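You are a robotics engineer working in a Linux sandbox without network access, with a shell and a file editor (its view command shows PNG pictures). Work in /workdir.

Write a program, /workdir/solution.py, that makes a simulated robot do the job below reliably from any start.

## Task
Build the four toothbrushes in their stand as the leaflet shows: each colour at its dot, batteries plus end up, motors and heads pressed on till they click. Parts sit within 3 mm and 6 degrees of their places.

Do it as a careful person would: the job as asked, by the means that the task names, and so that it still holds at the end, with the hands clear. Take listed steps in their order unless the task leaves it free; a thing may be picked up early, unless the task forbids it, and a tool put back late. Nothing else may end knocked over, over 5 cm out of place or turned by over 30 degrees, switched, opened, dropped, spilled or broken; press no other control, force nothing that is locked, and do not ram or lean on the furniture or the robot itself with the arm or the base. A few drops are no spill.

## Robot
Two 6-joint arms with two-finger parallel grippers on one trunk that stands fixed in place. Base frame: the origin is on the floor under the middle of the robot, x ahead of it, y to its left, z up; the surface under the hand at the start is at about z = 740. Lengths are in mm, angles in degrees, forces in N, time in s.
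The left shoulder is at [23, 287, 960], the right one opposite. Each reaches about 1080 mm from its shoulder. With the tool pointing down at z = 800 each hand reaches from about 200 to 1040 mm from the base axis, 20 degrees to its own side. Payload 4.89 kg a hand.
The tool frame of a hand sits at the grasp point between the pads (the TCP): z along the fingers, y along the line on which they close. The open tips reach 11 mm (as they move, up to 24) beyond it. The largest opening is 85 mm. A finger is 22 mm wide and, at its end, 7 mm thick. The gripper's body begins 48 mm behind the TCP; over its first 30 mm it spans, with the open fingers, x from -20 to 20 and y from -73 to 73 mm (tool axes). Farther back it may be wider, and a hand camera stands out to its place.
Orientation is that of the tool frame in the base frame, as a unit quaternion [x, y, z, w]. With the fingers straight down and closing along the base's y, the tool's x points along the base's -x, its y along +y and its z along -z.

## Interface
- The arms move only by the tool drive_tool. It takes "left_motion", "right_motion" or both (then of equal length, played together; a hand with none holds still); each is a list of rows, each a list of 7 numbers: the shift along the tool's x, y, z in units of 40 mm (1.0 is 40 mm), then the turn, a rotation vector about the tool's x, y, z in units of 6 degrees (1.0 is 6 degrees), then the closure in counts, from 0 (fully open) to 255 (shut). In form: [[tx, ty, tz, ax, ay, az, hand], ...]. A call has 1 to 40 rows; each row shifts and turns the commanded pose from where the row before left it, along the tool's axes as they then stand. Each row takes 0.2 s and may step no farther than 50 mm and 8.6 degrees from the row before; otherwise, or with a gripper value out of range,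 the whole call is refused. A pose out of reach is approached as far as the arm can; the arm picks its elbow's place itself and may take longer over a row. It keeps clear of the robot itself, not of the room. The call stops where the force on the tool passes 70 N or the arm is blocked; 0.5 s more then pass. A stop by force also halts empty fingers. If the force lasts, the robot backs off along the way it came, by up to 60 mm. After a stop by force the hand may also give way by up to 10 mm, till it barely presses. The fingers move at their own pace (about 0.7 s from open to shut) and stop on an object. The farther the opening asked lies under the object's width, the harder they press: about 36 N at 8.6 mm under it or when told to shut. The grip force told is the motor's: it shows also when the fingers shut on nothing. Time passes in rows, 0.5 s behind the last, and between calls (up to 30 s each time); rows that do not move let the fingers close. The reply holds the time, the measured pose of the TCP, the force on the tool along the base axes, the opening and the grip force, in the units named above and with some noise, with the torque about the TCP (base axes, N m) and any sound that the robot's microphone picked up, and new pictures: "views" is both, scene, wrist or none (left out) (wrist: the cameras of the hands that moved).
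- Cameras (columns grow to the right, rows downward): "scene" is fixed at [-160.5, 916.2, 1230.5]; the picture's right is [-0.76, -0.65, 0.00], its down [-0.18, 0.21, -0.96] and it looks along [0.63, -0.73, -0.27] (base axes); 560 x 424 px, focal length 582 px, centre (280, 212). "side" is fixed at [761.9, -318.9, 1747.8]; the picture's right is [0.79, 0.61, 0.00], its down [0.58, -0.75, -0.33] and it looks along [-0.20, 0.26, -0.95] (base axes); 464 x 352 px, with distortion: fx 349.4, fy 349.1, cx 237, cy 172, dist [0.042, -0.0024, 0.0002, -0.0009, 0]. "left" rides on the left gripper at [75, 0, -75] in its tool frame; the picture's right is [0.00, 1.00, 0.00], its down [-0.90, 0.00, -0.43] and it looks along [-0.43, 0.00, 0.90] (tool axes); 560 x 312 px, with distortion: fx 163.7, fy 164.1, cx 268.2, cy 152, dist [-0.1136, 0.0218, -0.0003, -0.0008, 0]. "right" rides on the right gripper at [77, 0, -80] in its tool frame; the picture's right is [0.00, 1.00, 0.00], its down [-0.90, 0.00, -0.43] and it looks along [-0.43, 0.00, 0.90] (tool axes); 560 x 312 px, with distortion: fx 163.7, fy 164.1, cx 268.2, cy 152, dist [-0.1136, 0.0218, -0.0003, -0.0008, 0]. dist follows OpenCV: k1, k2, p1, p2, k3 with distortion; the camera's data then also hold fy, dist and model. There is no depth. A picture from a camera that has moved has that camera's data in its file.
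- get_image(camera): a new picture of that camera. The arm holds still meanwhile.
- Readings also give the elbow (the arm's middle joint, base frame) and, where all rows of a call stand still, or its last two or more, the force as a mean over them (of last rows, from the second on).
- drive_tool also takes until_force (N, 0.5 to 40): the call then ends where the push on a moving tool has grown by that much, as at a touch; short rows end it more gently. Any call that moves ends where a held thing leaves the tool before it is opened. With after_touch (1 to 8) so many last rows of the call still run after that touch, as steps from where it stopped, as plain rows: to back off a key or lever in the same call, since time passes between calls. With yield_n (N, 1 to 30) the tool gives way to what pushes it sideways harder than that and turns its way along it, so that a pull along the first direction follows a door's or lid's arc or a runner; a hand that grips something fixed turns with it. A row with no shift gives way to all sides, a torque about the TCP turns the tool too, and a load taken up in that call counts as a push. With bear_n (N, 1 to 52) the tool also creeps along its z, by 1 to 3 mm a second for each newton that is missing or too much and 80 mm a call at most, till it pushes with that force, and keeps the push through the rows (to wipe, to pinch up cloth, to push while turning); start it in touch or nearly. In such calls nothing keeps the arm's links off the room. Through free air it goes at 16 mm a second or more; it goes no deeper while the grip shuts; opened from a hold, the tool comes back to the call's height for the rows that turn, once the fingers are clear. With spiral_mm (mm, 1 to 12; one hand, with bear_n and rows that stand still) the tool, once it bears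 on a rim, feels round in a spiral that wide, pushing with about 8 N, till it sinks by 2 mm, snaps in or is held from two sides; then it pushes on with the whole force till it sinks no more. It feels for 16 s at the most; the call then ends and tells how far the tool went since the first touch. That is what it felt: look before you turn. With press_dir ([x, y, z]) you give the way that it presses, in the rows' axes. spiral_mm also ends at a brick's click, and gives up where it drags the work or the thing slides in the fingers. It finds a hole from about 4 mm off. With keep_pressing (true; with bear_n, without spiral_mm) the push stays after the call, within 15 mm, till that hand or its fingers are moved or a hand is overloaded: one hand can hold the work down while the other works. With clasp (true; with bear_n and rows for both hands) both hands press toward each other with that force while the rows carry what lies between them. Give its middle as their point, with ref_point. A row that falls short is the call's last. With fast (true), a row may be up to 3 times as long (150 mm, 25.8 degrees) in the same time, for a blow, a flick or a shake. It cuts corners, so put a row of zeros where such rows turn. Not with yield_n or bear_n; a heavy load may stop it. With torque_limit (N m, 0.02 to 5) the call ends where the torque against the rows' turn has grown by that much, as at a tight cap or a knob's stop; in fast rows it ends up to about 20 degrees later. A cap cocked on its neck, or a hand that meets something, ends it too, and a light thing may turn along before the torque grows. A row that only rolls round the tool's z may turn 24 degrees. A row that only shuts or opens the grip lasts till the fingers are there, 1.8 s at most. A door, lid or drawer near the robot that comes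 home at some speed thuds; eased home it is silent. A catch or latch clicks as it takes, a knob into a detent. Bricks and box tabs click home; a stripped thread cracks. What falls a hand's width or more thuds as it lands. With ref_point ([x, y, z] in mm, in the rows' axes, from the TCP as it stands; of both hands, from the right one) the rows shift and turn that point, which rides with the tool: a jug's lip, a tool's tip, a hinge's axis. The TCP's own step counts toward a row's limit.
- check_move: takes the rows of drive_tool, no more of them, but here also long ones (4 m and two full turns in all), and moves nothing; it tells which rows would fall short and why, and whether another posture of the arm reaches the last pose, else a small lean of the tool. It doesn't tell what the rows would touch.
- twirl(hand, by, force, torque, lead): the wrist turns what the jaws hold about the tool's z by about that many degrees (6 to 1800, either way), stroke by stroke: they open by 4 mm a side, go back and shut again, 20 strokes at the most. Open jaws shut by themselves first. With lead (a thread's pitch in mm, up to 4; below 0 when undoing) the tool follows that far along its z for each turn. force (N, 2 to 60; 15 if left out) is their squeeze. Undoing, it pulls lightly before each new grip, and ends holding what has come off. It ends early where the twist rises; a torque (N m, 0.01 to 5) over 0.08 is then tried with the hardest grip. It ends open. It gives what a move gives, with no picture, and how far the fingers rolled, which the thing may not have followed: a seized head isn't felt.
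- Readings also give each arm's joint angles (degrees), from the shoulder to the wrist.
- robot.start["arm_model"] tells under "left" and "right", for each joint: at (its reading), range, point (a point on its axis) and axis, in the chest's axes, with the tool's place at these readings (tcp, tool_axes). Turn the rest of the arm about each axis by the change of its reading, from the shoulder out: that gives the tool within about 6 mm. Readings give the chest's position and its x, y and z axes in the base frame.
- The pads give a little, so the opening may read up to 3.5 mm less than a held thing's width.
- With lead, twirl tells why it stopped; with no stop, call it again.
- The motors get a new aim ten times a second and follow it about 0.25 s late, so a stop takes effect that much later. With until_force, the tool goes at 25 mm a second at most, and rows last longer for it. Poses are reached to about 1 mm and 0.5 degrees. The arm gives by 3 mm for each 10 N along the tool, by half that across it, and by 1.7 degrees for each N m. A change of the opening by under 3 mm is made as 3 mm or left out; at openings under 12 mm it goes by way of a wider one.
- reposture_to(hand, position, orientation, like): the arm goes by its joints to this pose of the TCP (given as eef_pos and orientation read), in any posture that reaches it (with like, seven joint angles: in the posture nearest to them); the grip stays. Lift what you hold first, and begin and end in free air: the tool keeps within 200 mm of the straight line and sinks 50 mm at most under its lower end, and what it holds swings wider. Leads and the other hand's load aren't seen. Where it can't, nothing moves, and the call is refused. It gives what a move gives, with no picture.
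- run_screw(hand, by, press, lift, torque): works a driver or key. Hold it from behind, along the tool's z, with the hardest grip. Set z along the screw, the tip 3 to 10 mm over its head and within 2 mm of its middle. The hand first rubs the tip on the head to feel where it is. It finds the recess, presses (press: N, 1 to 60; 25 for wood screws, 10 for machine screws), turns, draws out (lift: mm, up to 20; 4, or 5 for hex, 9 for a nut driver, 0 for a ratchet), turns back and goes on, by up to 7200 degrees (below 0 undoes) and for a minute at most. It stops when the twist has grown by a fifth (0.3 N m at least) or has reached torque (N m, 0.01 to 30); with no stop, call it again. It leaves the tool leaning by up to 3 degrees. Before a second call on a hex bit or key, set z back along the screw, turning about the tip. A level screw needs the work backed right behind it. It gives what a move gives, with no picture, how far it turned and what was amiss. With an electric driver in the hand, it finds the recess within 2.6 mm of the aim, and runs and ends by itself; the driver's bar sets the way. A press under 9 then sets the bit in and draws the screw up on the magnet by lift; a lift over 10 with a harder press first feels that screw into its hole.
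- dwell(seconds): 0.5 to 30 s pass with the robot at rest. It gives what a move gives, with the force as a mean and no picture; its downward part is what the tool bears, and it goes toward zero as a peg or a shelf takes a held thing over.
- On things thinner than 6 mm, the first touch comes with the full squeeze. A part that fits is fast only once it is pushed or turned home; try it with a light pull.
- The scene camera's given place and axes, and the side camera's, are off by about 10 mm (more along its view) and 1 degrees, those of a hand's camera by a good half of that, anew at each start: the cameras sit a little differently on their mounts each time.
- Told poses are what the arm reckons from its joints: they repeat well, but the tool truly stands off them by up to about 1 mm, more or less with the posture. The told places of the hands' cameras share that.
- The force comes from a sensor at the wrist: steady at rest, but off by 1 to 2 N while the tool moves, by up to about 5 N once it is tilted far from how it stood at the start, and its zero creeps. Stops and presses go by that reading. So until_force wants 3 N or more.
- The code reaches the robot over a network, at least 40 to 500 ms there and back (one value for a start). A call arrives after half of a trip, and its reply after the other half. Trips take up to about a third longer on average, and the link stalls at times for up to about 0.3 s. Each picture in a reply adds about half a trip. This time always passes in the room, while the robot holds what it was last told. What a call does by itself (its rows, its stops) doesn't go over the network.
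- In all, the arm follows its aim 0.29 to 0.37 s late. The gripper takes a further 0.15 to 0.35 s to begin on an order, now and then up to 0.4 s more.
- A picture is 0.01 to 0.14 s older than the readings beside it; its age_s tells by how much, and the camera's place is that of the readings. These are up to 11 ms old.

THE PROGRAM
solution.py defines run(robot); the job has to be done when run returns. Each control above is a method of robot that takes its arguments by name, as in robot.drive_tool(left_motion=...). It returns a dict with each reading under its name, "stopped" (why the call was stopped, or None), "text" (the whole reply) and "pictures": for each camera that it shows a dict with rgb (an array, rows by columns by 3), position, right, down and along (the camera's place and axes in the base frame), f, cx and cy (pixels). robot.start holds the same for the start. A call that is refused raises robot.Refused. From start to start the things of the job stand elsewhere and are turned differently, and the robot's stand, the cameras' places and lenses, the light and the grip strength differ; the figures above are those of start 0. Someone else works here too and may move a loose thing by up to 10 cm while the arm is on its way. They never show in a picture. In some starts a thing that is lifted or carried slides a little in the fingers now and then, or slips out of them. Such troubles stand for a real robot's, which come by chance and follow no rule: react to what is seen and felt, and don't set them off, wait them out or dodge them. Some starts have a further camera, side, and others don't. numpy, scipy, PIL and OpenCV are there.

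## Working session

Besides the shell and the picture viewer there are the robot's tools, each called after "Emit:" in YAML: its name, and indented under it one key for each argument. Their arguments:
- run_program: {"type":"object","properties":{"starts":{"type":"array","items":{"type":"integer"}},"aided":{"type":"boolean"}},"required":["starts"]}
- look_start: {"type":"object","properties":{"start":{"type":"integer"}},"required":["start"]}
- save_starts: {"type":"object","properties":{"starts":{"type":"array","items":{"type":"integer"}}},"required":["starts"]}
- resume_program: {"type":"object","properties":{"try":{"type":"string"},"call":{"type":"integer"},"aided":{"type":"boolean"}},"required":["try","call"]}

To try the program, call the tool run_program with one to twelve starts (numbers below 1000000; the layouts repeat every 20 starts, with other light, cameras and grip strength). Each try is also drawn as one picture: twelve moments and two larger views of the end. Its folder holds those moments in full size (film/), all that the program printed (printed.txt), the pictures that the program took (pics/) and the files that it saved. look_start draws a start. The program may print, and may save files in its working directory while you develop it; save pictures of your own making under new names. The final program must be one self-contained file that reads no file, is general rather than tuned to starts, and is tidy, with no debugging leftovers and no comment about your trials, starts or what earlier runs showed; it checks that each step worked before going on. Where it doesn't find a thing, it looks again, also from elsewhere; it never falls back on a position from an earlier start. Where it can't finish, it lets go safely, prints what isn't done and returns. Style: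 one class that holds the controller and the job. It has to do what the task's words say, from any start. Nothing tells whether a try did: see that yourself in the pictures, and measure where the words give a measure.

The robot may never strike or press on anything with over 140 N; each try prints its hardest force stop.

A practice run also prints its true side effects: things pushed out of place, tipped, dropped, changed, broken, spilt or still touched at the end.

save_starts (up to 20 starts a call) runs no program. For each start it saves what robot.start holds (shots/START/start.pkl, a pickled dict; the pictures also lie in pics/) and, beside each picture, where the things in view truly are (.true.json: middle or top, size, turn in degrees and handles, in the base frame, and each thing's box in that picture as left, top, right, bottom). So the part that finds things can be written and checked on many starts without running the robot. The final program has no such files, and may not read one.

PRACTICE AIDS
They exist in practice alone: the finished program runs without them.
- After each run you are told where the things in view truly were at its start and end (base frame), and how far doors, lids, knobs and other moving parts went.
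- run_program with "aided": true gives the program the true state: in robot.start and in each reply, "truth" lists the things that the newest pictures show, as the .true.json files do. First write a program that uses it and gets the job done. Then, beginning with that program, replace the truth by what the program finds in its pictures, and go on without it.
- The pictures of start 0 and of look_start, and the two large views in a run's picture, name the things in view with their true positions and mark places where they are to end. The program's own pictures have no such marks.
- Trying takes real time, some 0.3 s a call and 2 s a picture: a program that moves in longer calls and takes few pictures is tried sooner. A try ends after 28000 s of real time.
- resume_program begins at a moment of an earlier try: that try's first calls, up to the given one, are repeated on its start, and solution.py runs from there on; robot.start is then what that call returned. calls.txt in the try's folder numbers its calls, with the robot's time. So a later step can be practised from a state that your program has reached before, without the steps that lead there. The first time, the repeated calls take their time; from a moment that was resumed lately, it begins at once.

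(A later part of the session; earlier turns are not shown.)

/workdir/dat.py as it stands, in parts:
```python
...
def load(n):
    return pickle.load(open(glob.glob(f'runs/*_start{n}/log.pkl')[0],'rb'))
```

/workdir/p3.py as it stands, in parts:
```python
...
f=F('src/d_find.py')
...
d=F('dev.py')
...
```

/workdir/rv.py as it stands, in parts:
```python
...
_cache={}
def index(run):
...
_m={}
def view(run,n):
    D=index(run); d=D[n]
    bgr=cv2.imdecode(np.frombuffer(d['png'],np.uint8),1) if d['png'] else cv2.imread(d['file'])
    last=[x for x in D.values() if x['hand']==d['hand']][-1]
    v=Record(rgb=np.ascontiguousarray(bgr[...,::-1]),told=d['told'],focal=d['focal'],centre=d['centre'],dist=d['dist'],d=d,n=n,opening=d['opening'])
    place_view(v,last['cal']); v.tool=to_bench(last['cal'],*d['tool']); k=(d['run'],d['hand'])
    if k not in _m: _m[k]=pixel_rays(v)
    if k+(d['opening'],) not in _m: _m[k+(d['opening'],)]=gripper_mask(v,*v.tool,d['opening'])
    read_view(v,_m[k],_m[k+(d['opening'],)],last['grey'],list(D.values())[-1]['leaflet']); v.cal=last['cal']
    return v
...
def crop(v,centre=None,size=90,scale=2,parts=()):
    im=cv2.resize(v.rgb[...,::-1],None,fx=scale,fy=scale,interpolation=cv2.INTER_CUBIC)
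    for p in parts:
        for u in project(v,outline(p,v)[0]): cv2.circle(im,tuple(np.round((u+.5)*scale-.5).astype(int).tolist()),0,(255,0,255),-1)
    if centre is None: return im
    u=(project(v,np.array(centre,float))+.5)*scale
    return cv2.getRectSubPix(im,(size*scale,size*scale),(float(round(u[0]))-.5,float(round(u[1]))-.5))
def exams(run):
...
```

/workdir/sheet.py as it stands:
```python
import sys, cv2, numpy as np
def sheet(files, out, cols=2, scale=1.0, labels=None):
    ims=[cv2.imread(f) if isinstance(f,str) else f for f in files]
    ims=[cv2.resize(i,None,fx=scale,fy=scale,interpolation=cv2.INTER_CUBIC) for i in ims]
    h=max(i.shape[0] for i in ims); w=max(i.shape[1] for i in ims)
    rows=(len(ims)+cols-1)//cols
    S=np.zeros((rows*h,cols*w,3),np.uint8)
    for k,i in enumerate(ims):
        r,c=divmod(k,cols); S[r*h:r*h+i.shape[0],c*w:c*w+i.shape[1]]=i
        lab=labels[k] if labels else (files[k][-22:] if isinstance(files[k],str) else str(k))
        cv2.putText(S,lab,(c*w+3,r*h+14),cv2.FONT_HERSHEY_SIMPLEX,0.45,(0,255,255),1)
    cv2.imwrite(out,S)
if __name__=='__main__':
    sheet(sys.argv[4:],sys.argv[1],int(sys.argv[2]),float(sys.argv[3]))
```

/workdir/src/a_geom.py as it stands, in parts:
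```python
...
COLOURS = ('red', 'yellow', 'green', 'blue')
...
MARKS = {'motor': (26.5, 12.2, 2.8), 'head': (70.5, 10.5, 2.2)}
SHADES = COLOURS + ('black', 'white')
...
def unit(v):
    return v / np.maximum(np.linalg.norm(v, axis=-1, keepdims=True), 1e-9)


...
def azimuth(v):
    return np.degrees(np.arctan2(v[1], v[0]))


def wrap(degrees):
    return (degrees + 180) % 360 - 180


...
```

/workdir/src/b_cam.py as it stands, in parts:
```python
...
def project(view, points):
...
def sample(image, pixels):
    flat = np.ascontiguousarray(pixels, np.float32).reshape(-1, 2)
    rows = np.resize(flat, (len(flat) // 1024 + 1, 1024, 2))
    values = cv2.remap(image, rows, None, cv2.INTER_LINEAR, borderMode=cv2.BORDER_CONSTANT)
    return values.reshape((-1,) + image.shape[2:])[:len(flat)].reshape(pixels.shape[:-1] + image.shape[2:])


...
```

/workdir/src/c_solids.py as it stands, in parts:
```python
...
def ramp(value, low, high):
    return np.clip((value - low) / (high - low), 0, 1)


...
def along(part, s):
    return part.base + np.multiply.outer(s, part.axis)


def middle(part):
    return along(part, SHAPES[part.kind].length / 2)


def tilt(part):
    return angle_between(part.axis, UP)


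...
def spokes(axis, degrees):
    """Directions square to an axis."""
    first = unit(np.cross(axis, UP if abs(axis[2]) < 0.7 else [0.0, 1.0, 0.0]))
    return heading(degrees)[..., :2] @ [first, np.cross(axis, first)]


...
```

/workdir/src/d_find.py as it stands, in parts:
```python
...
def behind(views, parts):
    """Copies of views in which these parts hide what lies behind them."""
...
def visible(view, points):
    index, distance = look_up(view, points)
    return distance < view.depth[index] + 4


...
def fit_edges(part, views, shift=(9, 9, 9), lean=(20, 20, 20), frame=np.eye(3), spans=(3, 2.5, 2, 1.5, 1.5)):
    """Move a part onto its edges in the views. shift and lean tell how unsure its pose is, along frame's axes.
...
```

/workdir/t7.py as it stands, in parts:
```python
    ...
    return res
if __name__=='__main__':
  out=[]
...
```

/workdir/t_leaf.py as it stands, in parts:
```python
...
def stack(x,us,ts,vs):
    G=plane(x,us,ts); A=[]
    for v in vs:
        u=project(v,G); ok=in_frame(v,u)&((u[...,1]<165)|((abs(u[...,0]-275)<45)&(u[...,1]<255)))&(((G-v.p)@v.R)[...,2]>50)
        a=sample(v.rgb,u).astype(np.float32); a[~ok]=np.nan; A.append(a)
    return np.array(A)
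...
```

Emit:
run_program:
  starts: [414,415,416,418,419,400,407,413]
  aided: true

```text
start 414: the program ran to its end; ended at 1660 s after 729 calls; force stops 0; side effects: none; picture: runs/017_start414/film.png
truly, at the start (base frame, mm): toothbrush barrel middle [744.0, 288.0, 777.0], turned 158.0 degrees; toothbrush battery middle [515.0, 520.0, 765.0], turned -49.0 degrees; toothbrush barrel middle [718.0, 222.0, 789.0], turned 34.0 degrees; toothbrush battery middle [646.0, 478.0, 765.0], turned -166.0 degrees; toothbrush barrel middle [598.0, 315.0, 789.0], turned 123.0 degrees; toothbrush battery middle [515.0, 246.0, 777.0], turned -148.0 degrees; toothbrush barrel middle [688.0, 309.0, 789.0], turned -135.0 degrees; toothbrush battery middle [508.0, 26.0, 777.0], turned 140.0 degrees; red banded motor middle [703.0, -76.0, 764.0], turned 7.0 degrees; brush head middle [509.0, -205.0, 790.0], turned -90.0 degrees; yellow banded motor middle [671.0, -286.0, 752.0], turned 56.0 degrees; brush head middle [509.0, -55.0, 790.0], turned -90.0 degrees; green banded motor middle [577.0, -44.0, 764.0], turned 40.0 degrees; brush head middle [509.0, -155.0, 790.0], turned -90.0 degrees; blue banded motor middle [696.0, -128.0, 764.0], turned 41.0 degrees; brush head middle [509.0, -105.0, 790.0], turned -90.0 degrees
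truly, at the end (base frame, mm): toothbrush barrel middle [620.0, 200.0, 797.0], turned 144.0 degrees; toothbrush battery middle [620.0, 141.0, 799.0], turned -82.0 degrees; toothbrush barrel middle [620.0, 141.0, 797.0], turned 35.0 degrees; toothbrush battery middle [619.0, 80.0, 799.0], turned 167.0 degrees; toothbrush barrel middle [620.0, 81.0, 797.0], turned 114.0 degrees; toothbrush battery middle [620.0, 20.0, 799.0], turned -157.0 degrees; toothbrush barrel middle [620.0, 20.0, 797.0], turned -135.0 degrees; toothbrush battery middle [619.0, 201.0, 799.0], turned 171.0 degrees; red banded motor middle [620.0, 200.0, 864.0], turned -92.0 degrees; brush head middle [618.0, 200.0, 918.0], turned -90.0 degrees; yellow banded motor middle [620.0, 141.0, 864.0], turned -90.0 degrees; brush head middle [618.0, 141.0, 918.0], turned -89.0 degrees; green banded motor middle [620.0, 81.0, 864.0], turned -91.0 degrees; brush head middle [618.0, 81.0, 918.0], turned -91.0 degrees; blue banded motor middle [620.0, 20.0, 864.0], turned -93.0 degrees; brush head middle [618.0, 20.0, 918.0], turned -90.0 degrees
Setback: the battery has slipped.
Setback: the head has slipped.
Setback: the head has slipped.
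All four toothbrushes are built.
calls 729 pics 168 sim 1660 real 1735 cpu 62 mem 231

start 415: the program ran to its end; ended at 1761 s after 777 calls; force stops 0; side effects: none; picture: runs/017_start415/film.png
truly, at the start (base frame, mm): toothbrush barrel middle [742.0, 98.0, 789.0], turned -113.0 degrees; toothbrush battery middle [493.0, 306.0, 777.0], turned 116.0 degrees; toothbrush barrel middle [811.0, 287.0, 752.0], turned 87.0 degrees; toothbrush battery middle [488.0, 118.0, 777.0], turned -100.0 degrees; toothbrush barrel middle [821.0, 191.0, 752.0], turned 91.0 degrees; toothbrush battery middle [569.0, -13.0, 777.0], turned 91.0 degrees; toothbrush barrel middle [634.0, 190.0, 789.0], turned 165.0 degrees; toothbrush battery middle [529.0, 216.0, 777.0], turned 14.0 degrees; red banded motor middle [731.0, -170.0, 764.0], turned 175.0 degrees; brush head middle [559.0, -305.0, 790.0], turned -90.0 degrees; yellow banded motor middle [717.0, -359.0, 753.0], turned 19.0 degrees; brush head middle [559.0, -155.0, 790.0], turned -90.0 degrees; green banded motor middle [618.0, -144.0, 764.0], turned 74.0 degrees; brush head middle [559.0, -255.0, 790.0], turned -90.0 degrees; blue banded motor middle [799.0, -289.0, 752.0], turned 0.0 degrees; brush head middle [559.0, -205.0, 790.0], turned -90.0 degrees
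truly, at the end (base frame, mm): toothbrush barrel middle [670.0, 100.0, 797.0], turned -98.0 degrees; toothbrush battery middle [668.0, -80.0, 799.0], turned 117.0 degrees; toothbrush barrel middle [670.0, 40.0, 797.0], turned 54.0 degrees; toothbrush battery middle [670.0, -21.0, 799.0], turned -95.0 degrees; toothbrush barrel middle [669.0, -21.0, 797.0], turned 61.0 degrees; toothbrush battery middle [670.0, 101.0, 799.0], turned 108.0 degrees; toothbrush barrel middle [669.0, -80.0, 797.0], turned -49.0 degrees; toothbrush battery middle [670.0, 40.0, 799.0], turned 27.0 degrees; red banded motor middle [670.0, 100.0, 864.0], turned -90.0 degrees; brush head middle [668.0, 100.0, 918.0], turned -91.0 degrees; yellow banded motor middle [670.0, 40.0, 864.0], turned -90.0 degrees; brush head middle [668.0, 40.0, 918.0], turned -92.0 degrees; green banded motor middle [669.0, -21.0, 864.0], turned -92.0 degrees; brush head middle [667.0, -21.0, 918.0], turned -88.0 degrees; blue banded motor middle [669.0, -80.0, 864.0], turned -89.0 degrees; brush head middle [667.0, -80.0, 918.0], turned -88.0 degrees
Setback: the barrel has slipped.
Setback: the barrel has slipped.
Setback: the battery has slipped.
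All four toothbrushes are built.
calls 777 pics 170 sim 1760 real 1815 cpu 65 mem 229

start 416: the program ran to its end; ended at 1605 s after 844 calls; force stops 0; side effects: none; picture: runs/017_start416/film.png
truly, at the start (base frame, mm): toothbrush barrel middle [856.0, -98.0, 789.0], turned 37.0 degrees; toothbrush battery middle [544.0, 174.0, 747.0], turned 90.0 degrees; toothbrush barrel middle [846.0, -18.0, 789.0], turned 113.0 degrees; toothbrush battery middle [642.0, -116.0, 777.0], turned -67.0 degrees; toothbrush barrel middle [861.0, -199.0, 789.0], turned -105.0 degrees; toothbrush battery middle [592.0, 81.0, 777.0], turned -26.0 degrees; toothbrush barrel middle [885.0, 148.0, 778.0], turned -12.0 degrees; toothbrush battery middle [724.0, 172.0, 777.0], turned 163.0 degrees; red banded motor middle [763.0, -307.0, 764.0], turned 61.0 degrees; brush head middle [659.0, -405.0, 790.0], turned -90.0 degrees; yellow banded motor middle [850.0, -471.0, 752.0], turned -79.0 degrees; brush head middle [659.0, -255.0, 790.0], turned -90.0 degrees; green banded motor middle [853.0, -279.0, 764.0], turned -68.0 degrees; brush head middle [659.0, -355.0, 790.0], turned -90.0 degrees; blue banded motor middle [762.0, -370.0, 766.0], turned 139.0 degrees; brush head middle [659.0, -305.0, 790.0], turned -90.0 degrees
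truly, at the end (base frame, mm): toothbrush barrel middle [769.0, 0.0, 797.0], turned 21.0 degrees; toothbrush battery middle [769.0, 1.0, 799.0], turned -168.0 degrees; toothbrush barrel middle [769.0, -60.0, 797.0], turned 98.0 degrees; toothbrush battery middle [769.0, -60.0, 799.0], turned -79.0 degrees; toothbrush barrel middle [769.0, -120.0, 797.0], turned -107.0 degrees; toothbrush battery middle [769.0, -180.0, 799.0], turned -73.0 degrees; toothbrush barrel middle [769.0, -180.0, 797.0], turned -25.0 degrees; toothbrush battery middle [769.0, -121.0, 799.0], turned 139.0 degrees; red banded motor middle [769.0, 0.0, 864.0], turned -88.0 degrees; brush head middle [768.0, 0.0, 918.0], turned -90.0 degrees; yellow banded motor middle [769.0, -60.0, 864.0], turned -87.0 degrees; brush head middle [767.0, -60.0, 918.0], turned -87.0 degrees; green banded motor middle [769.0, -120.0, 864.0], turned -93.0 degrees; brush head middle [768.0, -120.0, 918.0], turned -90.0 degrees; blue banded motor middle [769.0, -180.0, 864.0], turned -87.0 degrees; brush head middle [767.0, -180.0, 918.0], turned -88.0 degrees
Setback: the barrel does not go home.
Setback: the motor has slipped.
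Setback: the right arm was stopped in row 3 (right hand): the held thing left the tool; the commanded pose is now the measured one.
Setback: the motor has slipped.
Setback: the motor has slipped.
Setback: the head has slipped.
Setback: the yellow head does not click.
Setback: the yellow head does not click.
All four toothbrushes are built.
calls 844 pics 186 sim 1605 real 1792 cpu 86 mem 224

start 418: the program ran to its end; ended at 1620 s after 706 calls; force stops 0; side effects: none; picture: runs/017_start418/film.png
truly, at the start (base frame, mm): toothbrush barrel middle [750.0, 283.0, 789.0], turned -91.0 degrees; toothbrush battery middle [486.0, 128.0, 777.0], turned 137.0 degrees; toothbrush barrel middle [790.0, 143.0, 777.0], turned -173.0 degrees; toothbrush battery middle [580.0, 414.0, 765.0], turned 119.0 degrees; toothbrush barrel middle [737.0, 216.0, 789.0], turned 106.0 degrees; toothbrush battery middle [596.0, 245.0, 777.0], turned -63.0 degrees; toothbrush barrel middle [656.0, 196.0, 789.0], turned 17.0 degrees; toothbrush battery middle [472.0, 328.0, 777.0], turned -74.0 degrees; red banded motor middle [788.0, -218.0, 753.0], turned -64.0 degrees; brush head middle [559.0, -305.0, 790.0], turned -90.0 degrees; yellow banded motor middle [715.0, -455.0, 752.0], turned 59.0 degrees; brush head middle [559.0, -155.0, 790.0], turned -90.0 degrees; green banded motor middle [696.0, -155.0, 794.0], turned -90.0 degrees; brush head middle [559.0, -255.0, 790.0], turned -90.0 degrees; blue banded motor middle [765.0, -280.0, 764.0], turned -30.0 degrees; brush head middle [559.0, -205.0, 790.0], turned -90.0 degrees
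truly, at the end (base frame, mm): toothbrush barrel middle [669.0, 99.0, 797.0], turned -90.0 degrees; toothbrush barrel middle [669.0, 40.0, 797.0], turned -37.0 degrees; toothbrush battery middle [669.0, -81.0, 799.0], turned 95.0 degrees; toothbrush barrel middle [670.0, -20.0, 797.0], turned 98.0 degrees; toothbrush barrel middle [670.0, -80.0, 797.0], turned 32.0 degrees; red banded motor middle [669.0, 99.0, 864.0], turned -90.0 degrees; brush head middle [672.0, 100.0, 918.0], turned 92.0 degrees; yellow banded motor middle [669.0, 40.0, 864.0], turned 29.0 degrees; brush head middle [670.0, 38.0, 918.0], turned 29.0 degrees; green banded motor middle [670.0, -20.0, 864.0], turned -90.0 degrees; brush head middle [668.0, -20.0, 918.0], turned -89.0 degrees; blue banded motor middle [670.0, -80.0, 864.0], turned -88.0 degrees; brush head middle [668.0, -80.0, 918.0], turned -90.0 degrees
Setback: the motor has slipped.
Setback: the right arm was stopped in row 3 (right hand): the held thing left the tool; the commanded pose is now the measured one.
Setback: the motor has slipped.
Setback: the right arm was stopped in row 3 (right hand): the held thing left the tool; the commanded pose is now the measured one.
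Setback: the head has slipped.
All four toothbrushes are built.
calls 706 pics 160 sim 1620 real 1676 cpu 50 mem 231

start 419: the program ran to its end; ended at 2176 s after 1015 calls; force stops 0; side effects: none; picture: runs/017_start419/film.png
truly, at the start (base frame, mm): toothbrush barrel middle [787.0, 88.0, 777.0], turned -58.0 degrees; toothbrush battery middle [578.0, -111.0, 777.0], turned 144.0 degrees; toothbrush barrel middle [828.0, 224.0, 752.0], turned -88.0 degrees; toothbrush battery middle [653.0, 318.0, 765.0], turned 107.0 degrees; toothbrush barrel middle [792.0, -206.0, 777.0], turned -58.0 degrees; toothbrush battery middle [516.0, 213.0, 777.0], turned 109.0 degrees; toothbrush barrel middle [745.0, 144.0, 789.0], turned 79.0 degrees; toothbrush battery middle [607.0, 309.0, 765.0], turned -178.0 degrees; red banded motor middle [748.0, -296.0, 764.0], turned 151.0 degrees; brush head middle [559.0, -405.0, 790.0], turned -90.0 degrees; yellow banded motor middle [731.0, -492.0, 752.0], turned 138.0 degrees; brush head middle [559.0, -255.0, 790.0], turned -90.0 degrees; green banded motor middle [626.0, -261.0, 764.0], turned 0.0 degrees; brush head middle [559.0, -355.0, 790.0], turned -90.0 degrees; blue banded motor middle [804.0, -359.0, 752.0], turned 28.0 degrees; brush head middle [559.0, -305.0, 790.0], turned -90.0 degrees
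truly, at the end (base frame, mm): toothbrush barrel middle [670.0, 1.0, 797.0], turned -42.0 degrees; toothbrush battery middle [670.0, 1.0, 799.0], turned 136.0 degrees; toothbrush barrel middle [669.0, -60.0, 797.0], turned 96.0 degrees; toothbrush barrel middle [669.0, -121.0, 797.0], turned -99.0 degrees; toothbrush battery middle [668.0, -121.0, 799.0], turned 144.0 degrees; toothbrush barrel middle [669.0, -179.0, 797.0], turned 177.0 degrees; toothbrush battery middle [669.0, -60.0, 799.0], turned 180.0 degrees; red banded motor middle [670.0, 1.0, 864.0], turned -90.0 degrees; brush head middle [668.0, 1.0, 918.0], turned -91.0 degrees; yellow banded motor middle [669.0, -60.0, 864.0], turned -89.0 degrees; brush head middle [667.0, -60.0, 918.0], turned -90.0 degrees; green banded motor middle [669.0, -121.0, 864.0], turned -90.0 degrees; brush head middle [667.0, -121.0, 918.0], turned -90.0 degrees; blue banded motor middle [669.0, -179.0, 864.0], turned -91.0 degrees; brush head middle [668.0, -179.0, 918.0], turned -90.0 degrees
Setback: the barrel does not go home.
Setback: the barrel has slipped.
Setback: the barrel has slipped.
Setback: the barrel has slipped.
Setback: the battery has slipped.
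Setback: the green battery cannot be taken as it lies.
Setback: the green battery cannot be taken as it lies.
Setback: the green battery cannot be taken as it lies.
Setback: the battery has slipped.
Setback: the motor has slipped.
Setback: the motor has slipped.
Setback: the right arm was stopped in row 3 (right hand): the held thing left the tool; the commanded pose is now the measured one.
Setback: the head has slipped.
Setback: the red head cannot be taken as it lies.
Setback: the fingers missed the red head.
Setback: the red head is not where it was.
All four toothbrushes are built.
calls 1015 pics 236 sim 2176 real 2242 cpu 83 mem 227

start 400: the program ran to its end; ended at 1911 s after 874 calls; force stops 0; side effects: none; picture: runs/017_start400/film.png
truly, at the start (base frame, mm): toothbrush barrel middle [793.0, 332.0, 777.0], turned -97.0 degrees; toothbrush battery middle [597.0, 168.0, 777.0], turned 175.0 degrees; toothbrush barrel middle [744.0, 321.0, 789.0], turned -111.0 degrees; toothbrush battery middle [495.0, -2.0, 777.0], turned -163.0 degrees; toothbrush barrel middle [753.0, 249.0, 789.0], turned 158.0 degrees; toothbrush battery middle [664.0, 373.0, 765.0], turned 137.0 degrees; toothbrush barrel middle [811.0, 64.0, 752.0], turned 89.0 degrees; toothbrush battery middle [491.0, 66.0, 777.0], turned 94.0 degrees; red banded motor middle [744.0, -225.0, 766.0], turned -5.0 degrees; brush head middle [559.0, -305.0, 790.0], turned -90.0 degrees; yellow banded motor middle [651.0, -392.0, 752.0], turned 90.0 degrees; brush head middle [559.0, -155.0, 790.0], turned -90.0 degrees; green banded motor middle [754.0, -160.0, 764.0], turned 113.0 degrees; brush head middle [559.0, -255.0, 790.0], turned -90.0 degrees; blue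 banded motor middle [629.0, -241.0, 764.0], turned -8.0 degrees; brush head middle [559.0, -205.0, 790.0], turned -90.0 degrees
truly, at the end (base frame, mm): toothbrush barrel middle [669.0, 100.0, 797.0], turned -97.0 degrees; toothbrush barrel middle [669.0, 40.0, 797.0], turned -111.0 degrees; toothbrush barrel middle [669.0, -20.0, 797.0], turned 177.0 degrees; toothbrush battery middle [669.0, -79.0, 799.0], turned 107.0 degrees; toothbrush barrel middle [669.0, -79.0, 797.0], turned 27.0 degrees; toothbrush battery middle [669.0, -20.0, 799.0], turned 109.0 degrees; red banded motor middle [669.0, 100.0, 864.0], turned -93.0 degrees; brush head middle [667.0, 100.0, 918.0], turned -90.0 degrees; yellow banded motor middle [669.0, 40.0, 864.0], turned -90.0 degrees; brush head middle [668.0, 40.0, 918.0], turned -89.0 degrees; green banded motor middle [669.0, -20.0, 864.0], turned -89.0 degrees; brush head middle [667.0, -20.0, 918.0], turned -90.0 degrees; blue banded motor middle [669.0, -79.0, 864.0], turned -91.0 degrees; brush head middle [668.0, -79.0, 918.0], turned -90.0 degrees
Setback: the barrel does not go home.
Setback: the motor does not go in.
Setback: the head has slipped.
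Setback: the head has slipped.
Setback: the head has slipped.
All four toothbrushes are built.
calls 874 pics 193 sim 1911 real 2064 cpu 96 mem 231

start 407: the program ran to its end; ended at 1731 s after 735 calls; force stops 0; side effects: none; picture: runs/017_start407/film.png
truly, at the start (base frame, mm): toothbrush barrel middle [707.0, 279.0, 789.0], turned -18.0 degrees; toothbrush battery middle [729.0, 408.0, 765.0], turned 93.0 degrees; toothbrush barrel middle [836.0, 227.0, 777.0], turned 26.0 degrees; toothbrush battery middle [522.0, 171.0, 777.0], turned 139.0 degrees; toothbrush barrel middle [798.0, 163.0, 789.0], turned -115.0 degrees; toothbrush battery middle [668.0, 216.0, 777.0], turned 93.0 degrees; toothbrush barrel middle [868.0, 288.0, 752.0], turned 92.0 degrees; toothbrush battery middle [608.0, -42.0, 777.0], turned -3.0 degrees; red banded motor middle [699.0, -207.0, 764.0], turned -38.0 degrees; brush head middle [609.0, -305.0, 790.0], turned -90.0 degrees; yellow banded motor middle [764.0, -389.0, 752.0], turned 178.0 degrees; brush head middle [609.0, -155.0, 790.0], turned -90.0 degrees; green banded motor middle [850.0, -159.0, 752.0], turned 6.0 degrees; brush head middle [609.0, -255.0, 790.0], turned -90.0 degrees; blue banded motor middle [672.0, -269.0, 764.0], turned -121.0 degrees; brush head middle [609.0, -205.0, 790.0], turned -90.0 degrees
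truly, at the end (base frame, mm): toothbrush barrel middle [719.0, 100.0, 797.0], turned -22.0 degrees; toothbrush battery middle [718.0, -80.0, 799.0], turned 76.0 degrees; toothbrush barrel middle [719.0, 40.0, 797.0], turned 42.0 degrees; toothbrush battery middle [719.0, -20.0, 799.0], turned 155.0 degrees; toothbrush barrel middle [719.0, -20.0, 797.0], turned -100.0 degrees; toothbrush battery middle [719.0, 39.0, 799.0], turned 107.0 degrees; toothbrush barrel middle [718.0, -80.0, 797.0], turned 72.0 degrees; toothbrush battery middle [719.0, 100.0, 799.0], turned 24.0 degrees; red banded motor middle [719.0, 100.0, 864.0], turned -89.0 degrees; brush head middle [717.0, 100.0, 918.0], turned -91.0 degrees; yellow banded motor middle [719.0, 40.0, 864.0], turned -88.0 degrees; brush head middle [717.0, 40.0, 918.0], turned -91.0 degrees; green banded motor middle [719.0, -20.0, 864.0], turned -90.0 degrees; brush head middle [718.0, -19.0, 918.0], turned -90.0 degrees; blue banded motor middle [718.0, -80.0, 864.0], turned -89.0 degrees; brush head middle [717.0, -80.0, 918.0], turned -90.0 degrees
Setback: the barrel does not go home.
Setback: the head has slipped.
All four toothbrushes are built.
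calls 735 pics 154 sim 1731 real 1877 cpu 91 mem 228

start 413: the program ran to its end; ended at 1644 s after 828 calls; force stops 0; side effects: none; picture: runs/017_start413/film.png
truly, at the start (base frame, mm): toothbrush barrel middle [814.0, 37.0, 752.0], turned 86.0 degrees; toothbrush battery middle [790.0, 331.0, 747.0], turned 138.0 degrees; toothbrush barrel middle [660.0, 170.0, 789.0], turned -20.0 degrees; toothbrush battery middle [611.0, 120.0, 777.0], turned -158.0 degrees; toothbrush barrel middle [765.0, 200.0, 789.0], turned 75.0 degrees; toothbrush battery middle [543.0, -42.0, 777.0], turned 142.0 degrees; toothbrush barrel middle [795.0, 129.0, 777.0], turned -124.0 degrees; toothbrush battery middle [520.0, -169.0, 777.0], turned -119.0 degrees; red banded motor middle [736.0, -241.0, 764.0], turned 149.0 degrees; brush head middle [559.0, -355.0, 790.0], turned -90.0 degrees; yellow banded motor middle [732.0, -424.0, 752.0], turned -51.0 degrees; brush head middle [559.0, -205.0, 790.0], turned -90.0 degrees; green banded motor middle [790.0, -198.0, 753.0], turned 68.0 degrees; brush head middle [559.0, -305.0, 790.0], turned -90.0 degrees; blue banded motor middle [787.0, -295.0, 753.0], turned -122.0 degrees; brush head middle [559.0, -255.0, 790.0], turned -90.0 degrees
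truly, at the end (base frame, mm): toothbrush barrel middle [670.0, 51.0, 797.0], turned -91.0 degrees; toothbrush barrel middle [669.0, -9.0, 797.0], turned -13.0 degrees; toothbrush battery middle [670.0, 51.0, 799.0], turned -143.0 degrees; toothbrush barrel middle [669.0, -69.0, 797.0], turned 71.0 degrees; toothbrush battery middle [668.0, -9.0, 799.0], turned 157.0 degrees; toothbrush barrel middle [670.0, -129.0, 797.0], turned -110.0 degrees; toothbrush battery middle [670.0, -129.0, 799.0], turned -122.0 degrees; red banded motor middle [670.0, 51.0, 864.0], turned -90.0 degrees; brush head middle [668.0, 51.0, 918.0], turned -89.0 degrees; yellow banded motor middle [669.0, -9.0, 864.0], turned -90.0 degrees; brush head middle [667.0, -9.0, 918.0], turned -91.0 degrees; green banded motor middle [669.0, -69.0, 864.0], turned -91.0 degrees; brush head middle [668.0, -69.0, 918.0], turned -90.0 degrees; blue banded motor middle [670.0, -129.0, 864.0], turned -89.0 degrees; brush head middle [668.0, -129.0, 918.0], turned -91.0 degrees
Setback: the battery has slipped.
Setback: the green battery has moved.
Setback: the motor has slipped.
Setback: the head has slipped.
All four toothbrushes are built.
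calls 828 pics 190 sim 1644 real 1678 cpu 65 mem 231
```

```bash
cd /workdir; sed -n '/== advance head\/red/,$p' runs/017_start418/log.txt | grep -v "steer\|guarded\|locate\|last look\|off aim" | sed 's/ t[0-9]* r[0-9]*\]/]/; s/F([^)]*)//' | cut -c1-135 | head -62
```

```text
[506] == advance head/red
[510]  examined head/red right [508, 510] hea:r m(-107.9,-314.6,37.8) t0.0 f-178.8  | true d(-2.5,0.1,0.2) t0 yaw-90.0
[510]  plan right m-0.9 slant0 roll-0 down0 open20 gap3.5 {'yaw': 0.0, 'cost': 0.0}
[515]   grip 0  w12.4 tcp(-109.1,-314.3,67.3)
[518]  FAULT travel head/red (-45.5,-77.8,129.3)
[519]   !! thud None
[520]  SETBACK the head has slipped
[520]   unload False  w0.0 foot(-44.48,-78.36,130.00) t0.3
[521]   grip 0  w0.0 foot(-44.48,-78.26,130.00) t0.3
[521]  LOSE head/red (-44.3,-78.2,167.7) unload
[521] == advance head/yellow
[527]  pick_out [('head/red', 'hea:r m(-103.4,-100.4,6.5) t89.9 a-120')]
[531]  examined head/yellow right [529, 531] hea:y m(-107.9,-164.7,37.7) t0.0 f-179.7  | true d(-2.5,0.3,0.2) t0 yaw-90.0
[531]  plan right m-1.0 slant0 roll-0 down0 open20 gap3.4 {'yaw': 0.0, 'cost': 0.0}
[536]   grip 0  w12.4 tcp(-107.6,-165.2,67.2)
[537]  FAULT lift head/yellow (-107.8,-164.8,14.7)
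[539]   grip 0  w12.8 foot(-107.94,-164.82,14.40) t0.1
[548]   slide_of 16.0  | true d(-2.5,0.5,-14.0) t1 yaw-90.0
[548]   entered  w12.8 foot(1.01,29.38,139.20) t0.3
[549]   bear 10   w12.8 foot(1.31,29.85,134.30) t0.4
[550]   bear 17   w12.8 foot(1.41,30.61,131.90) t0.7
[551]   bear 24   w12.8 foot(2.48,30.38,131.21) t0.9
[552]   bear 31   w12.8 foot(1.68,30.21,127.80) t0.8
[553]   bear 38   w12.4 foot(2.98,30.31,117.30) t0.8
[554]   bear 3   w12.4 foot(0.88,29.55,117.70) t0.5
[555]   grip 20  w20.8 tcp(0.6,29.0,200.9)
[567]  examined head/yellow right [558, 560, 563, 565, 567] hea:y m(-1.4,28.6,170.6) t0.0 f60.3  | true d(-2.3,0.1,-0.7) t5 yaw-90.0
[567]   turn_to_front head/yellow
[571]   grip 0  w15.1 tcp(-1.2,28.8,200.2)
[573]   grip 20  w20.4 tcp(-1.1,28.4,200.3)
[578]  examined head/yellow right [576, 578] hea:y m(1.2,29.9,171.4) t0.0 f-179.4  | true d(1.1,-1.2,-1.5) t5 yaw29.0
[578]   press_from_top head/yellow
[580]   grip 0  w0.0 tcp(2.0,30.6,248.2)
[582]   bear 10   w0.0 tcp(2.8,30.2,231.0)
[583]   bear 17   w0.0 tcp(3.0,30.2,230.8)
[584]   bear 24   w0.0 tcp(3.1,30.7,230.6)
[585]   bear 31   w0.0 tcp(3.3,30.9,230.7)
[586]   bear 38   w0.0 tcp(4.0,31.6,230.2)
[587]   !! snap None
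[587]   bear 45   w0.0 tcp(4.2,31.2,226.2)
[588]   bear 3   w0.0 tcp(2.4,30.3,227.0)
[593]  examined head/yellow right [591, 593] hea:y m(-0.8,30.0,167.2) t0.0  | true d(1.2,-1.4,-1.2) t0 yaw29.0
[593] == advance head/green
[597]  examined head/green right [595, 597] hea:g m(-107.9,-264.9,37.7) t0.0 f-178.2  | true d(-2.5,0.4,0.2) t0 yaw-90.0
[597]  plan right m-0.9 slant0 roll-0 down0 open20 gap3.5 {'yaw': 0.0, 'cost': 0.0}
[602]   grip 0  w12.4 tcp(-107.4,-265.7,67.4)
[603]  FAULT lift head/green (-107.9,-266.0,7.4)
[605]   grip 0  w12.4 foot(-107.82,-266.04,7.40) t0.2
[614]   slide_of 10.0  | true d(-1.5,1.0,-7.6) t1 yaw-89.0
[614]   entered  w12.4 foot(0.22,-30.56,138.80) t0.4
[615]   bear 10   w12.4 foot(1.17,-29.81,132.30) t0.5
[616]   bear 17   w12.4 foot(0.92,-29.05,130.50) t0.3
[617]   !! snap None
[617]   bear 24   w12.4 foot(1.12,-29.61,125.40) t0.4
[618]   bear 3   w12.4 foot(0.61,-30.16,125.70) t0.3
[619]   grip 20  w20.8 tcp(0.8,-29.9,201.0)
[624]  examined head/green right [622, 624] hea:g m(-0.3,-30.0,166.9) t0.0 f-176.9  | true d(-1.3,0.6,-1.0) t1 yaw-89.0
[624] == advance head/blue
[628]  examined head/blue right [626, 628] hea:b m(-107.8,-214.9,37.7) t0.0 f-177.9  | true d(-2.6,0.4,0.2) t0 yaw-90.0
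[628]  plan right m-0.0 slant0 roll-0 down0 open28 gap43.4 {'yaw': 0.0, 'cost': 0.0}
[633]   grip 0  w12.4 tcp(-107.9,-214.3,67.3)
[634]  FAULT lift head/blue (-107.9,-214.4,18.0)
```

```bash
cd /workdir && sed -n '/^\[6[5-9][0-9] /,$p' runs/017_start418/log.txt | grep "examined\|plan\|grip\|SETB" | sed 's/ t[0-9]* r[0-9]*\]/]/; s/F([^)]*)//' | cut -c1-135 | tail -12
cat > t15.py <<'E'
from rv import *
run=sys.argv[1]; n0=[int(x) for x in sys.argv[2:]]
ims=[];tags=[]
for e in exams(run):
    if e.ns[-1] in n0:
        for n in e.ns[:5]:
            v=view(run,n); ims.append(crop(v,along(e.part,62),44,5,[])); tags.append(f'{n} az{azimuth(v.p-e.part.base):.0f}')
sheet(ims,'tmp.png',5,1.0,tags)
E
```

```text
[651]   grip 20  w21.2 tcp(0.0,-89.3,212.5)
[656]  examined head/blue right [654, 656] hea:b m(0.3,-89.4,166.3) t0.0 f179.4  | true d(-1.9,0.1,-0.4) t1 yaw-90.0
[660]  examined head/red right [658, 660] hea:r m(-103.4,-100.0,6.8) t89.0 a-120  | true d(-1.2,1.6,0.1) t90 yaw61.0
[660]  plan right m-0.9 slant40 roll-0 down49 open28 gap3.4 {'upright': True, 'spot': '(-120,0,0)', 'yaw': 0.0, 'cost': 0.0}
[665]   grip 0  w13.2 tcp(-98.4,-92.1,26.2)
[671]   grip 24  w24.8 tcp(-137.8,0.4,29.3)
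[679]  examined head/red left [677, 679] hea:r m(-118.2,0.2,37.8) t0.0 f107.9  | true d(0.3,-1.5,-0.4) t0 yaw-1.0
[679]  plan left m-0.1 slant0 roll-0 down0 open28 gap34.9 {'yaw': 0.0, 'cost': 0.0}
[684]   grip 0  w12.4 tcp(-117.9,-0.0,66.6)
[697]   grip 20  w20.8 tcp(-0.1,89.4,192.2)
[702]  examined head/red left [700, 702] hea:r m(1.1,89.7,167.0) t0.0  | true d(2.2,0.8,-1.7) t1 yaw92.0
```

```bash
cd /workdir && python3 t15.py 017_start418 567 679 702 && sed -n 666,680p /dev/null; grep -n "^\[67[3-9] " runs/017_start418/log.txt | cut -c1-120
```

```text
469:[674 t1553 r1589]   off aim F(0.0,-0.7,-0.9) w24.8 tcp(-269.7,-530.0,305.0)
470:[679 t1565 r1600]   locate True d(0.0,-0.1,-0.6) met1.00 like0.99 
471:[679 t1565 r1600]  examined head/red left [677, 679] hea:r m(-118.2,0.2,37.8) t0.0 f107.9  | true d(0.3,-1.5,-0.4) t
472:[679 t1565 r1600]  plan left m-0.1 slant0 roll-0 down0 open28 gap34.9 {'yaw': 0.0, 'cost': 0.0}
```

View /workdir/tmp.png

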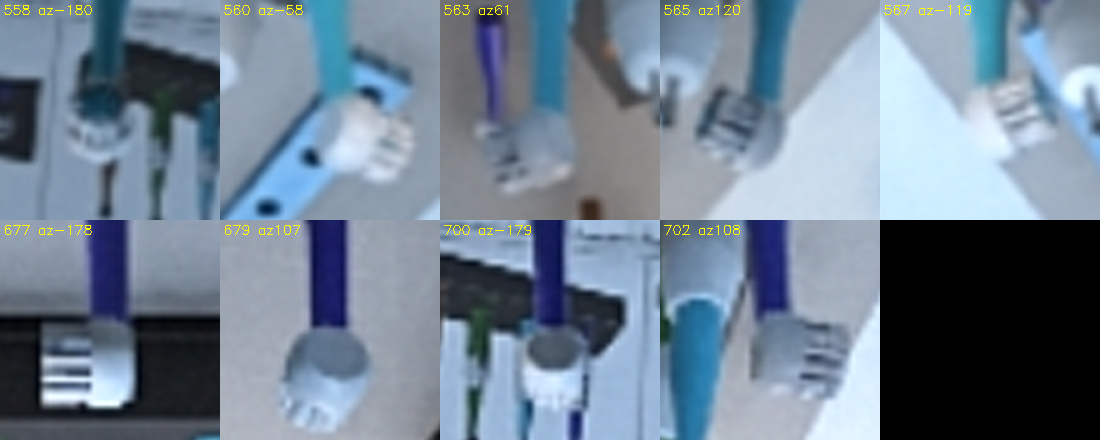

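```bash
cd /workdir && sed -i "s/bgr=cv2.imdecode(np.frombuffer(d\['png'\],np.uint8),1) if/bgr=cv2.imdecode(np.frombuffer(d['png'],np.uint8),1)[...,::-1] if/" rv.py && cat > mkheads.py <<'E'
from rv import *
import re, rv
out=[]
for run in sorted(glob.glob('/workdir/runs/01[4-7]_*')):
    for e in exams(run):
        m=re.search(r'(?: f(\S+))?\s+\| true d\((\S+)\) t(\d+) yaw(\S+)',e.line)
        if e.key[0]!='head' or not m or tilt(e.part)>1 or np.linalg.norm(eval(m[2]))>6: continue
        onpeg=abs(e.part.base[0]+108)<3 and e.part.base[1]<-160 and abs(float(m[4])+90)<3
        if onpeg and len(out)%3: out.append(None); continue
        V=[]
        for n in e.ns:
            v=view(run,n); d=v.d; del v.d; V.append(v)
        V=behind(V,[p for k,p in d['parts'].items() if k!=e.key])
        for v in V:
            u=project(v,middle(e.part))
        out.append(Record(tag=f'{run[-3:]}/{e.ns[-1]}',part=e.part,views=V,true=wrap(float(m[4])-90),est=m[1] and float(m[1]),where='peg' if onpeg else 'top' if e.part.base[2]>50 else 'free'))
    rv._m.clear(); rv._cache.clear()
out=[o for o in out if o]
pickle.dump(out,open('heads.pkl','wb'))
print(Counter(o.where for o in out))
for o in out:
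    if o.where=='free' or o.est is None or abs(wrap(o.est-o.true))>12: print(o.tag,o.where,o.part.colour,len(o.views),'true',o.true,'est',o.est,'el',[round(np.degrees(np.arcsin(unit(v.p-along(o.part,70))[2]))) for v in o.views])
E
rm -f held.pkl; python3 mkheads.py | cut -c1-110
```

```text
Counter({'top': 93, 'peg': 31, 'free': 25})
202/631 top yellow 6 true -180.0 est None el [-14, 35, 36, 36, 37, 36]
202/708 top blue 6 true 179.0 est None el [-14, 36, 26, 37, 37, 37]
203/789 free yellow 2 true 176.0 est 177.1 el [21, 35]
203/863 top green 6 true -179.0 est None el [-16, 36, 36, 35, 36, 35]
203/905 free red 2 true -180.0 est 179.4 el [21, 35]
203/939 top red 6 true -180.0 est None el [-13, 35, 35, 35, 35, 35]
207/690 top green 6 true -180.0 est None el [-16, 29, 32, 33, 33, 22]
208/682 top yellow 6 true 179.0 est None el [-17, 32, 33, 33, 33, 33]
208/722 top green 6 true -180.0 est None el [-18, 30, 33, 33, 32, 32]
208/760 top blue 6 true -180.0 est None el [-18, 32, 33, 33, 33, 33]
209/1063 top yellow 6 true -180.0 est None el [-14, 33, 33, 34, 33, 33]
209/1102 top green 6 true -179.0 est None el [-14, 33, 33, 34, 34, 34]
209/1109 free red 2 true -180.0 est 179.5 el [20, 35]
209/1142 top red 6 true -179.0 est None el [-13, 34, 32, 34, 34, 34]
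212/515 peg yellow 6 true -180.0 est None el [18, 32, 43, 32, 32, 32]
212/542 free yellow 6 true -180.0 est None el [18, 32, 32, 32, 44, 32]
212/561 free yellow 3 true -180.0 est -29.9 el [18, 33, 44]
212/607 top green 6 true -180.0 est None el [-15, 31, 33, 32, 32, 32]
212/646 top blue 6 true -179.0 est None el [-15, 32, 32, 32, 32, 32]
212/658 free yellow 6 true -180.0 est 177.7 el [18, 32, 32, 33, 32, 32]
212/692 top yellow 6 true -178.0 est None el [-15, 32, 32, 32, 32, 32]
217/650 top red 6 true -179.0 est None el [-15, 35, 33, 35, 35, 35]
217/690 top yellow 6 true 179.0 est None el [-15, 35, 35, 35, 35, 23]
217/731 top green 6 true -180.0 est None el [-13, 32, 32, 33, 33, 32]
217/770 top blue 6 true -180.0 est None el [-14, 32, 32, 32, 32, 32]
220/690 top yellow 6 true -180.0 est None el [-15, 33, 32, 33, 34, 34]
220/730 top green 6 true -180.0 est None el [-15, 33, 33, 33, 34, 33]
220/768 top blue 6 true -180.0 est None el [-15, 33, 34, 33, 33, 33]
304/854 top yellow 2 true 179.0 est None el [28, 40]
311/1234 free yellow 3 true 70.0 est 70.8 el [34, 34, 34]
314/836 free yellow 3 true 170.0 est -63.7 el [45, 45, 46]
314/853 free yellow 2 true -157.0 est -156.8 el [32, 32]
314/881 free green 2 true 173.0 est 174.0 el [32, 33]
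314/898 free green 2 true 173.0 est 173.2 el [32, 33]
314/937 free blue 2 true 179.0 est 177.6 el [31, 32]
316/736 free yellow 2 true -173.0 est -173.3 el [34, 34]
316/760 top yellow 2 true -180.0 est None el [28, 41]
316/782 free blue 2 true -175.0 est -171.7 el [23, 63]
318/715 free yellow 2 true 179.0 est 179.0 el [33, 33]
400/728 free red 2 true -177.0 est -175.5 el [46, 46]
400/745 free red 2 true -177.0 est -176.5 el [35, 35]
400/775 free green 2 true -179.0 est -177.1 el [48, 48]
400/847 free blue 2 true -113.0 est -113.3 el [35, 36]
407/708 free green 2 true -173.0 est -173.4 el [31, 32]
413/803 free blue 2 true 167.0 est 168.2 el [35, 35]
414/675 free yellow 6 true -3.0 est -3.6 el [36, 36, 36, 36, 35, 49]
414/699 top yellow 2 true -179.0 est None el [30, 33]
416/672 top yellow 6 true -177.0 est None el [27, 39, 42, 41, 42, 41]
416/775 free red 4 true 90.0 est 91.2 el [34, 34, 49, 34]
416/840 top yellow 2 true -177.0 est None el [43, 43]
418/567 top yellow 5 true -180.0 est 60.3 el [31, 43, 44, 45, 45]
418/578 top yellow 2 true -61.0 est -179.4 el [44, 43]
418/593 top yellow 2 true -61.0 est None el [46, 45]
418/679 free red 2 true -91.0 est 107.9 el [36, 37]
418/702 top red 2 true 2.0 est None el [30, 43]
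419/870 top yellow 2 true -180.0 est None el [27, 40]
419/988 free red 3 true 24.0 est 24.7 el [34, 34, 33]
```

```bash
cd /workdir && cat > t16.py <<'E'
from rv import *
H=pickle.load(open('heads.pkl','rb'))
BRISTLES=(69,6.3,-3,10.5)
def scores(part, view, gap=1.0, lo=3, hi=25):
    height, radius, back, front = BRISTLES
    centre = along(part, height)
    sight = unit(view.p - centre)
    ways = spokes(part.axis, np.arange(0, 360, 4))[:, None]
    outward = spokes(sight, np.arange(0, 360, 15))
    lean = np.sum(outward * ways, -1, keepdims=True)
    rims = centre + np.where(lean > 0, front, back) * ways + radius * unit(outward - lean * ways)
    side = unit(np.cross(ways, sight)) * np.repeat([-1, 1], 4)[:, None]
    flanks = centre + np.tile(np.linspace(back + 1, front - 1, 4), 2)[:, None] * ways + radius * side
    points, normals = np.concatenate([rims, flanks], 1), np.concatenate([outward + 0 * ways, side], 1)
    image = view.rgb.astype(np.float32)
    steps = np.array([-1.5, -0.5, 0.5, 1.5]) * gap
    prof = np.stack([sample(image, project(view, points + k * normals)) for k in steps])
    d = np.linalg.norm(prof[2:] - prof[:-2], axis=-1).max(0)
    return (ramp(d, lo, hi) * visible(view, points)).mean(1)
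if __name__=='__main__':
  for gap,lo,hi in ((1,3,25),(.7,3,25),(1,5,50),(.7,2,12)):
    bad=[];M=[];E=[]
    for o in H:
        p=o.part
        if o.where=='top': p=fit_edges(p,o.views,(3,3,1),(5,5,5))[0]
        S=np.mean([scores(p,v,gap,lo,hi) for v in o.views[:3]],0); S=ndimage.gaussian_filter1d(S,1.5,mode='wrap')
        az=azimuth(spokes(p.axis,4.*S.argmax())); e=wrap(az-o.true); E.append(abs(e))
        far=np.abs(wrap(np.arange(0,360,4)-4*S.argmax()))>45; m=S.max()-S[far].max(); M.append(m)
        if abs(e)>20: bad.append(f'{o.tag}{o.where[0]}:{e:.0f}/{m:.2f}')
    print(gap,lo,hi,len(bad),np.round(np.percentile(E,[50,90]),1),np.round(np.percentile(M,[5,25,50]),2),bad[:12])
E
python3 t16.py; grep -n "def visible" -A5 src/d_find.py; grep -n "def azimuth" -A2 src/a_geom.py
```

```text
1 3 25 6 [ 4.  15.2] [0.02 0.07 0.11] ['202/631t:-24/0.04', '305/996t:-23/0.05', '316/760t:84/0.02', '407/733t:-24/0.11', '414/727t:-24/0.01', '416/840t:-43/0.04']
0.7 3 25 6 [ 4. 13.] [0.02 0.07 0.13] ['311/1116t:-59/0.01', '316/760t:88/0.03', '407/733t:-24/0.11', '414/727t:-180/0.01', '416/840t:-43/0.01', '419/870t:-180/0.02']
1 5 50 9 [ 4. 16.] [0.02 0.08 0.13] ['305/916t:-139/0.00', '311/1116t:-55/0.01', '311/1257t:77/0.02', '314/876t:32/0.04', '316/760t:92/0.02', '400/680t:87/0.05', '414/727t:176/0.02', '416/840t:-43/0.01', '419/870t:-176/0.04']
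0.7 2 12 8 [ 4. 16.] [0.02 0.06 0.09] ['202/631t:-24/0.02', '316/760t:84/0.03', '318/655t:-60/0.02', '400/728f:-23/0.14', '413/826t:57/0.01', '414/727t:-28/0.01', '416/840t:-43/0.02', '418/702t:-150/0.03']
106:def visible(view, points):
107-    index, distance = look_up(view, points)
108-    return distance < view.depth[index] + 4
109-
110-
111-def evolve(score, start, mutate, rng, rounds, keep=10, brood=16):
109:def azimuth(v):
110-    return np.degrees(np.arctan2(v[1], v[0]))
111-
```

```bash
cd /workdir && cat > t17.py <<'E'
from t16 import *
from itertools import combinations
for gap,lo,hi in ((1,3,25),(.7,3,25),(.85,4,32)):
    R=[]
    for o in H:
        if o.where=='top': continue
        S0=[scores(o.part,v,gap,lo,hi) for v in o.views]
        for c in combinations(range(len(S0)),2):
            S=ndimage.gaussian_filter1d(np.mean([S0[k] for k in c],0),1.5,mode='wrap')
            e=wrap(azimuth(spokes(o.part.axis,4.*S.argmax()))-o.true)
            far=np.abs(wrap(np.arange(0,360,4)-4*S.argmax()))>45; R.append((abs(e),S.max()-S[far].max(),S.max(),c==(0,1)))
    R=np.array(R); b=R[:,0]>20
    print(gap,len(R),'bad',np.round(R[b][:,:3],2).tolist(),'err',np.round(np.percentile(R[~b,0],[50,90,100]),1),'margin',np.round(np.percentile(R[~b,1],[5,25,50]),2),'first pair',np.round(np.percentile(R[(R[:,3]>0),1],[0,10,50]),2),'top',np.round(np.percentile(R[~b,2],[0,10,50]),2))
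E
python3 t17.py
```

```text
1 125 bad [[130.0, 0.0, 0.65]] err [ 4.  11.7 20. ] margin [0.07 0.14 0.18] first pair [0.   0.1  0.18] top [0.76 0.86 0.94]
0.7 125 bad [[134.0, 0.01, 0.59]] err [ 4.  8. 15.] margin [0.1  0.15 0.2 ] first pair [0.04 0.12 0.21] top [0.63 0.77 0.89]
0.85 125 bad [[130.0, 0.02, 0.58]] err [ 4.  8. 16.] margin [0.1  0.15 0.2 ] first pair [0.02 0.14 0.21] top [0.61 0.75 0.89]
```

```bash
cd /workdir && cat > t18.py <<'E'
from t16 import *
def strength(part,views):
    height, radius, size = MARKS[part.kind]
    angles = np.arange(0, 360, 4)
    ways = spokes(part.axis, angles)
    patch = along(part, height + np.linspace(-0.8, 0.8, 9) * size)[:, None] + radius * ways
    total, count = 0, 0
    for view in views:
        weight = visible(view, patch) * ramp(np.sum(unit(view.p - patch) * ways, -1), 0.15, 0.7) ** 2
        shade = sample(view.shades[..., SHADES.index(part.colour)].astype(np.float32), project(view, patch))
        total, count = total + weight * ramp(shade, -35, 60), count + weight
    return (total / (count + 0.02)).mean(0)
A=np.arange(0,360,4); out=[]
for o in H:
    if o.where=='top': continue
    S=ndimage.gaussian_filter1d(np.mean([scores(o.part,v,.8,4,30) for v in o.views],0),1.5,mode='wrap')
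    off=wrap(A-A[S.argmax()]); w=np.maximum(S-S.max()+.08,0)*(np.abs(off)<45); c=A[S.argmax()]+np.average(off,weights=w)
    st=strength(o.part,o.views); off=wrap(A-c); w=st*(np.abs(off)<36); f=c+np.average(off,weights=w+1e-6*(np.abs(off)<36))
    e=lambda a: wrap(azimuth(spokes(o.part.axis,a))-o.true)
    out.append((e(c),e(f),ndimage.uniform_filter1d(st,9,mode='wrap')[np.abs(off)<20].max(),o.where=='peg',COLOURS.index(o.part.colour)))
    if abs(e(f))>3.5 or abs(e(c))>7: print(o.tag,o.where,o.part.colour,len(o.views),np.round(out[-1][:3],2))
out=np.array(out); print(len(out),np.round(np.percentile(np.abs(out[:,:2]),[50,90,100],axis=0),1).T)
E
python3 t18.py
```

```text
209/1068 peg green 2 [ 9.6  -1.1   0.51]
220/695 peg green 2 [-7.04  0.5   0.65]
314/881 free green 2 [12.02  1.1   0.76]
316/736 free yellow 2 [11.81 -0.22  0.68]
316/782 free blue 2 [1.6  3.94 0.73]
318/715 free yellow 2 [ 7.58 -0.03  0.48]
400/728 free red 2 [-8.55  1.43  0.79]
407/708 free green 2 [11.38 -0.2   0.77]
418/679 free red 2 [4.26 5.   0.  ]
56 [[ 2.6  7.3 12. ]
 [ 0.9  2.3  5. ]]
```

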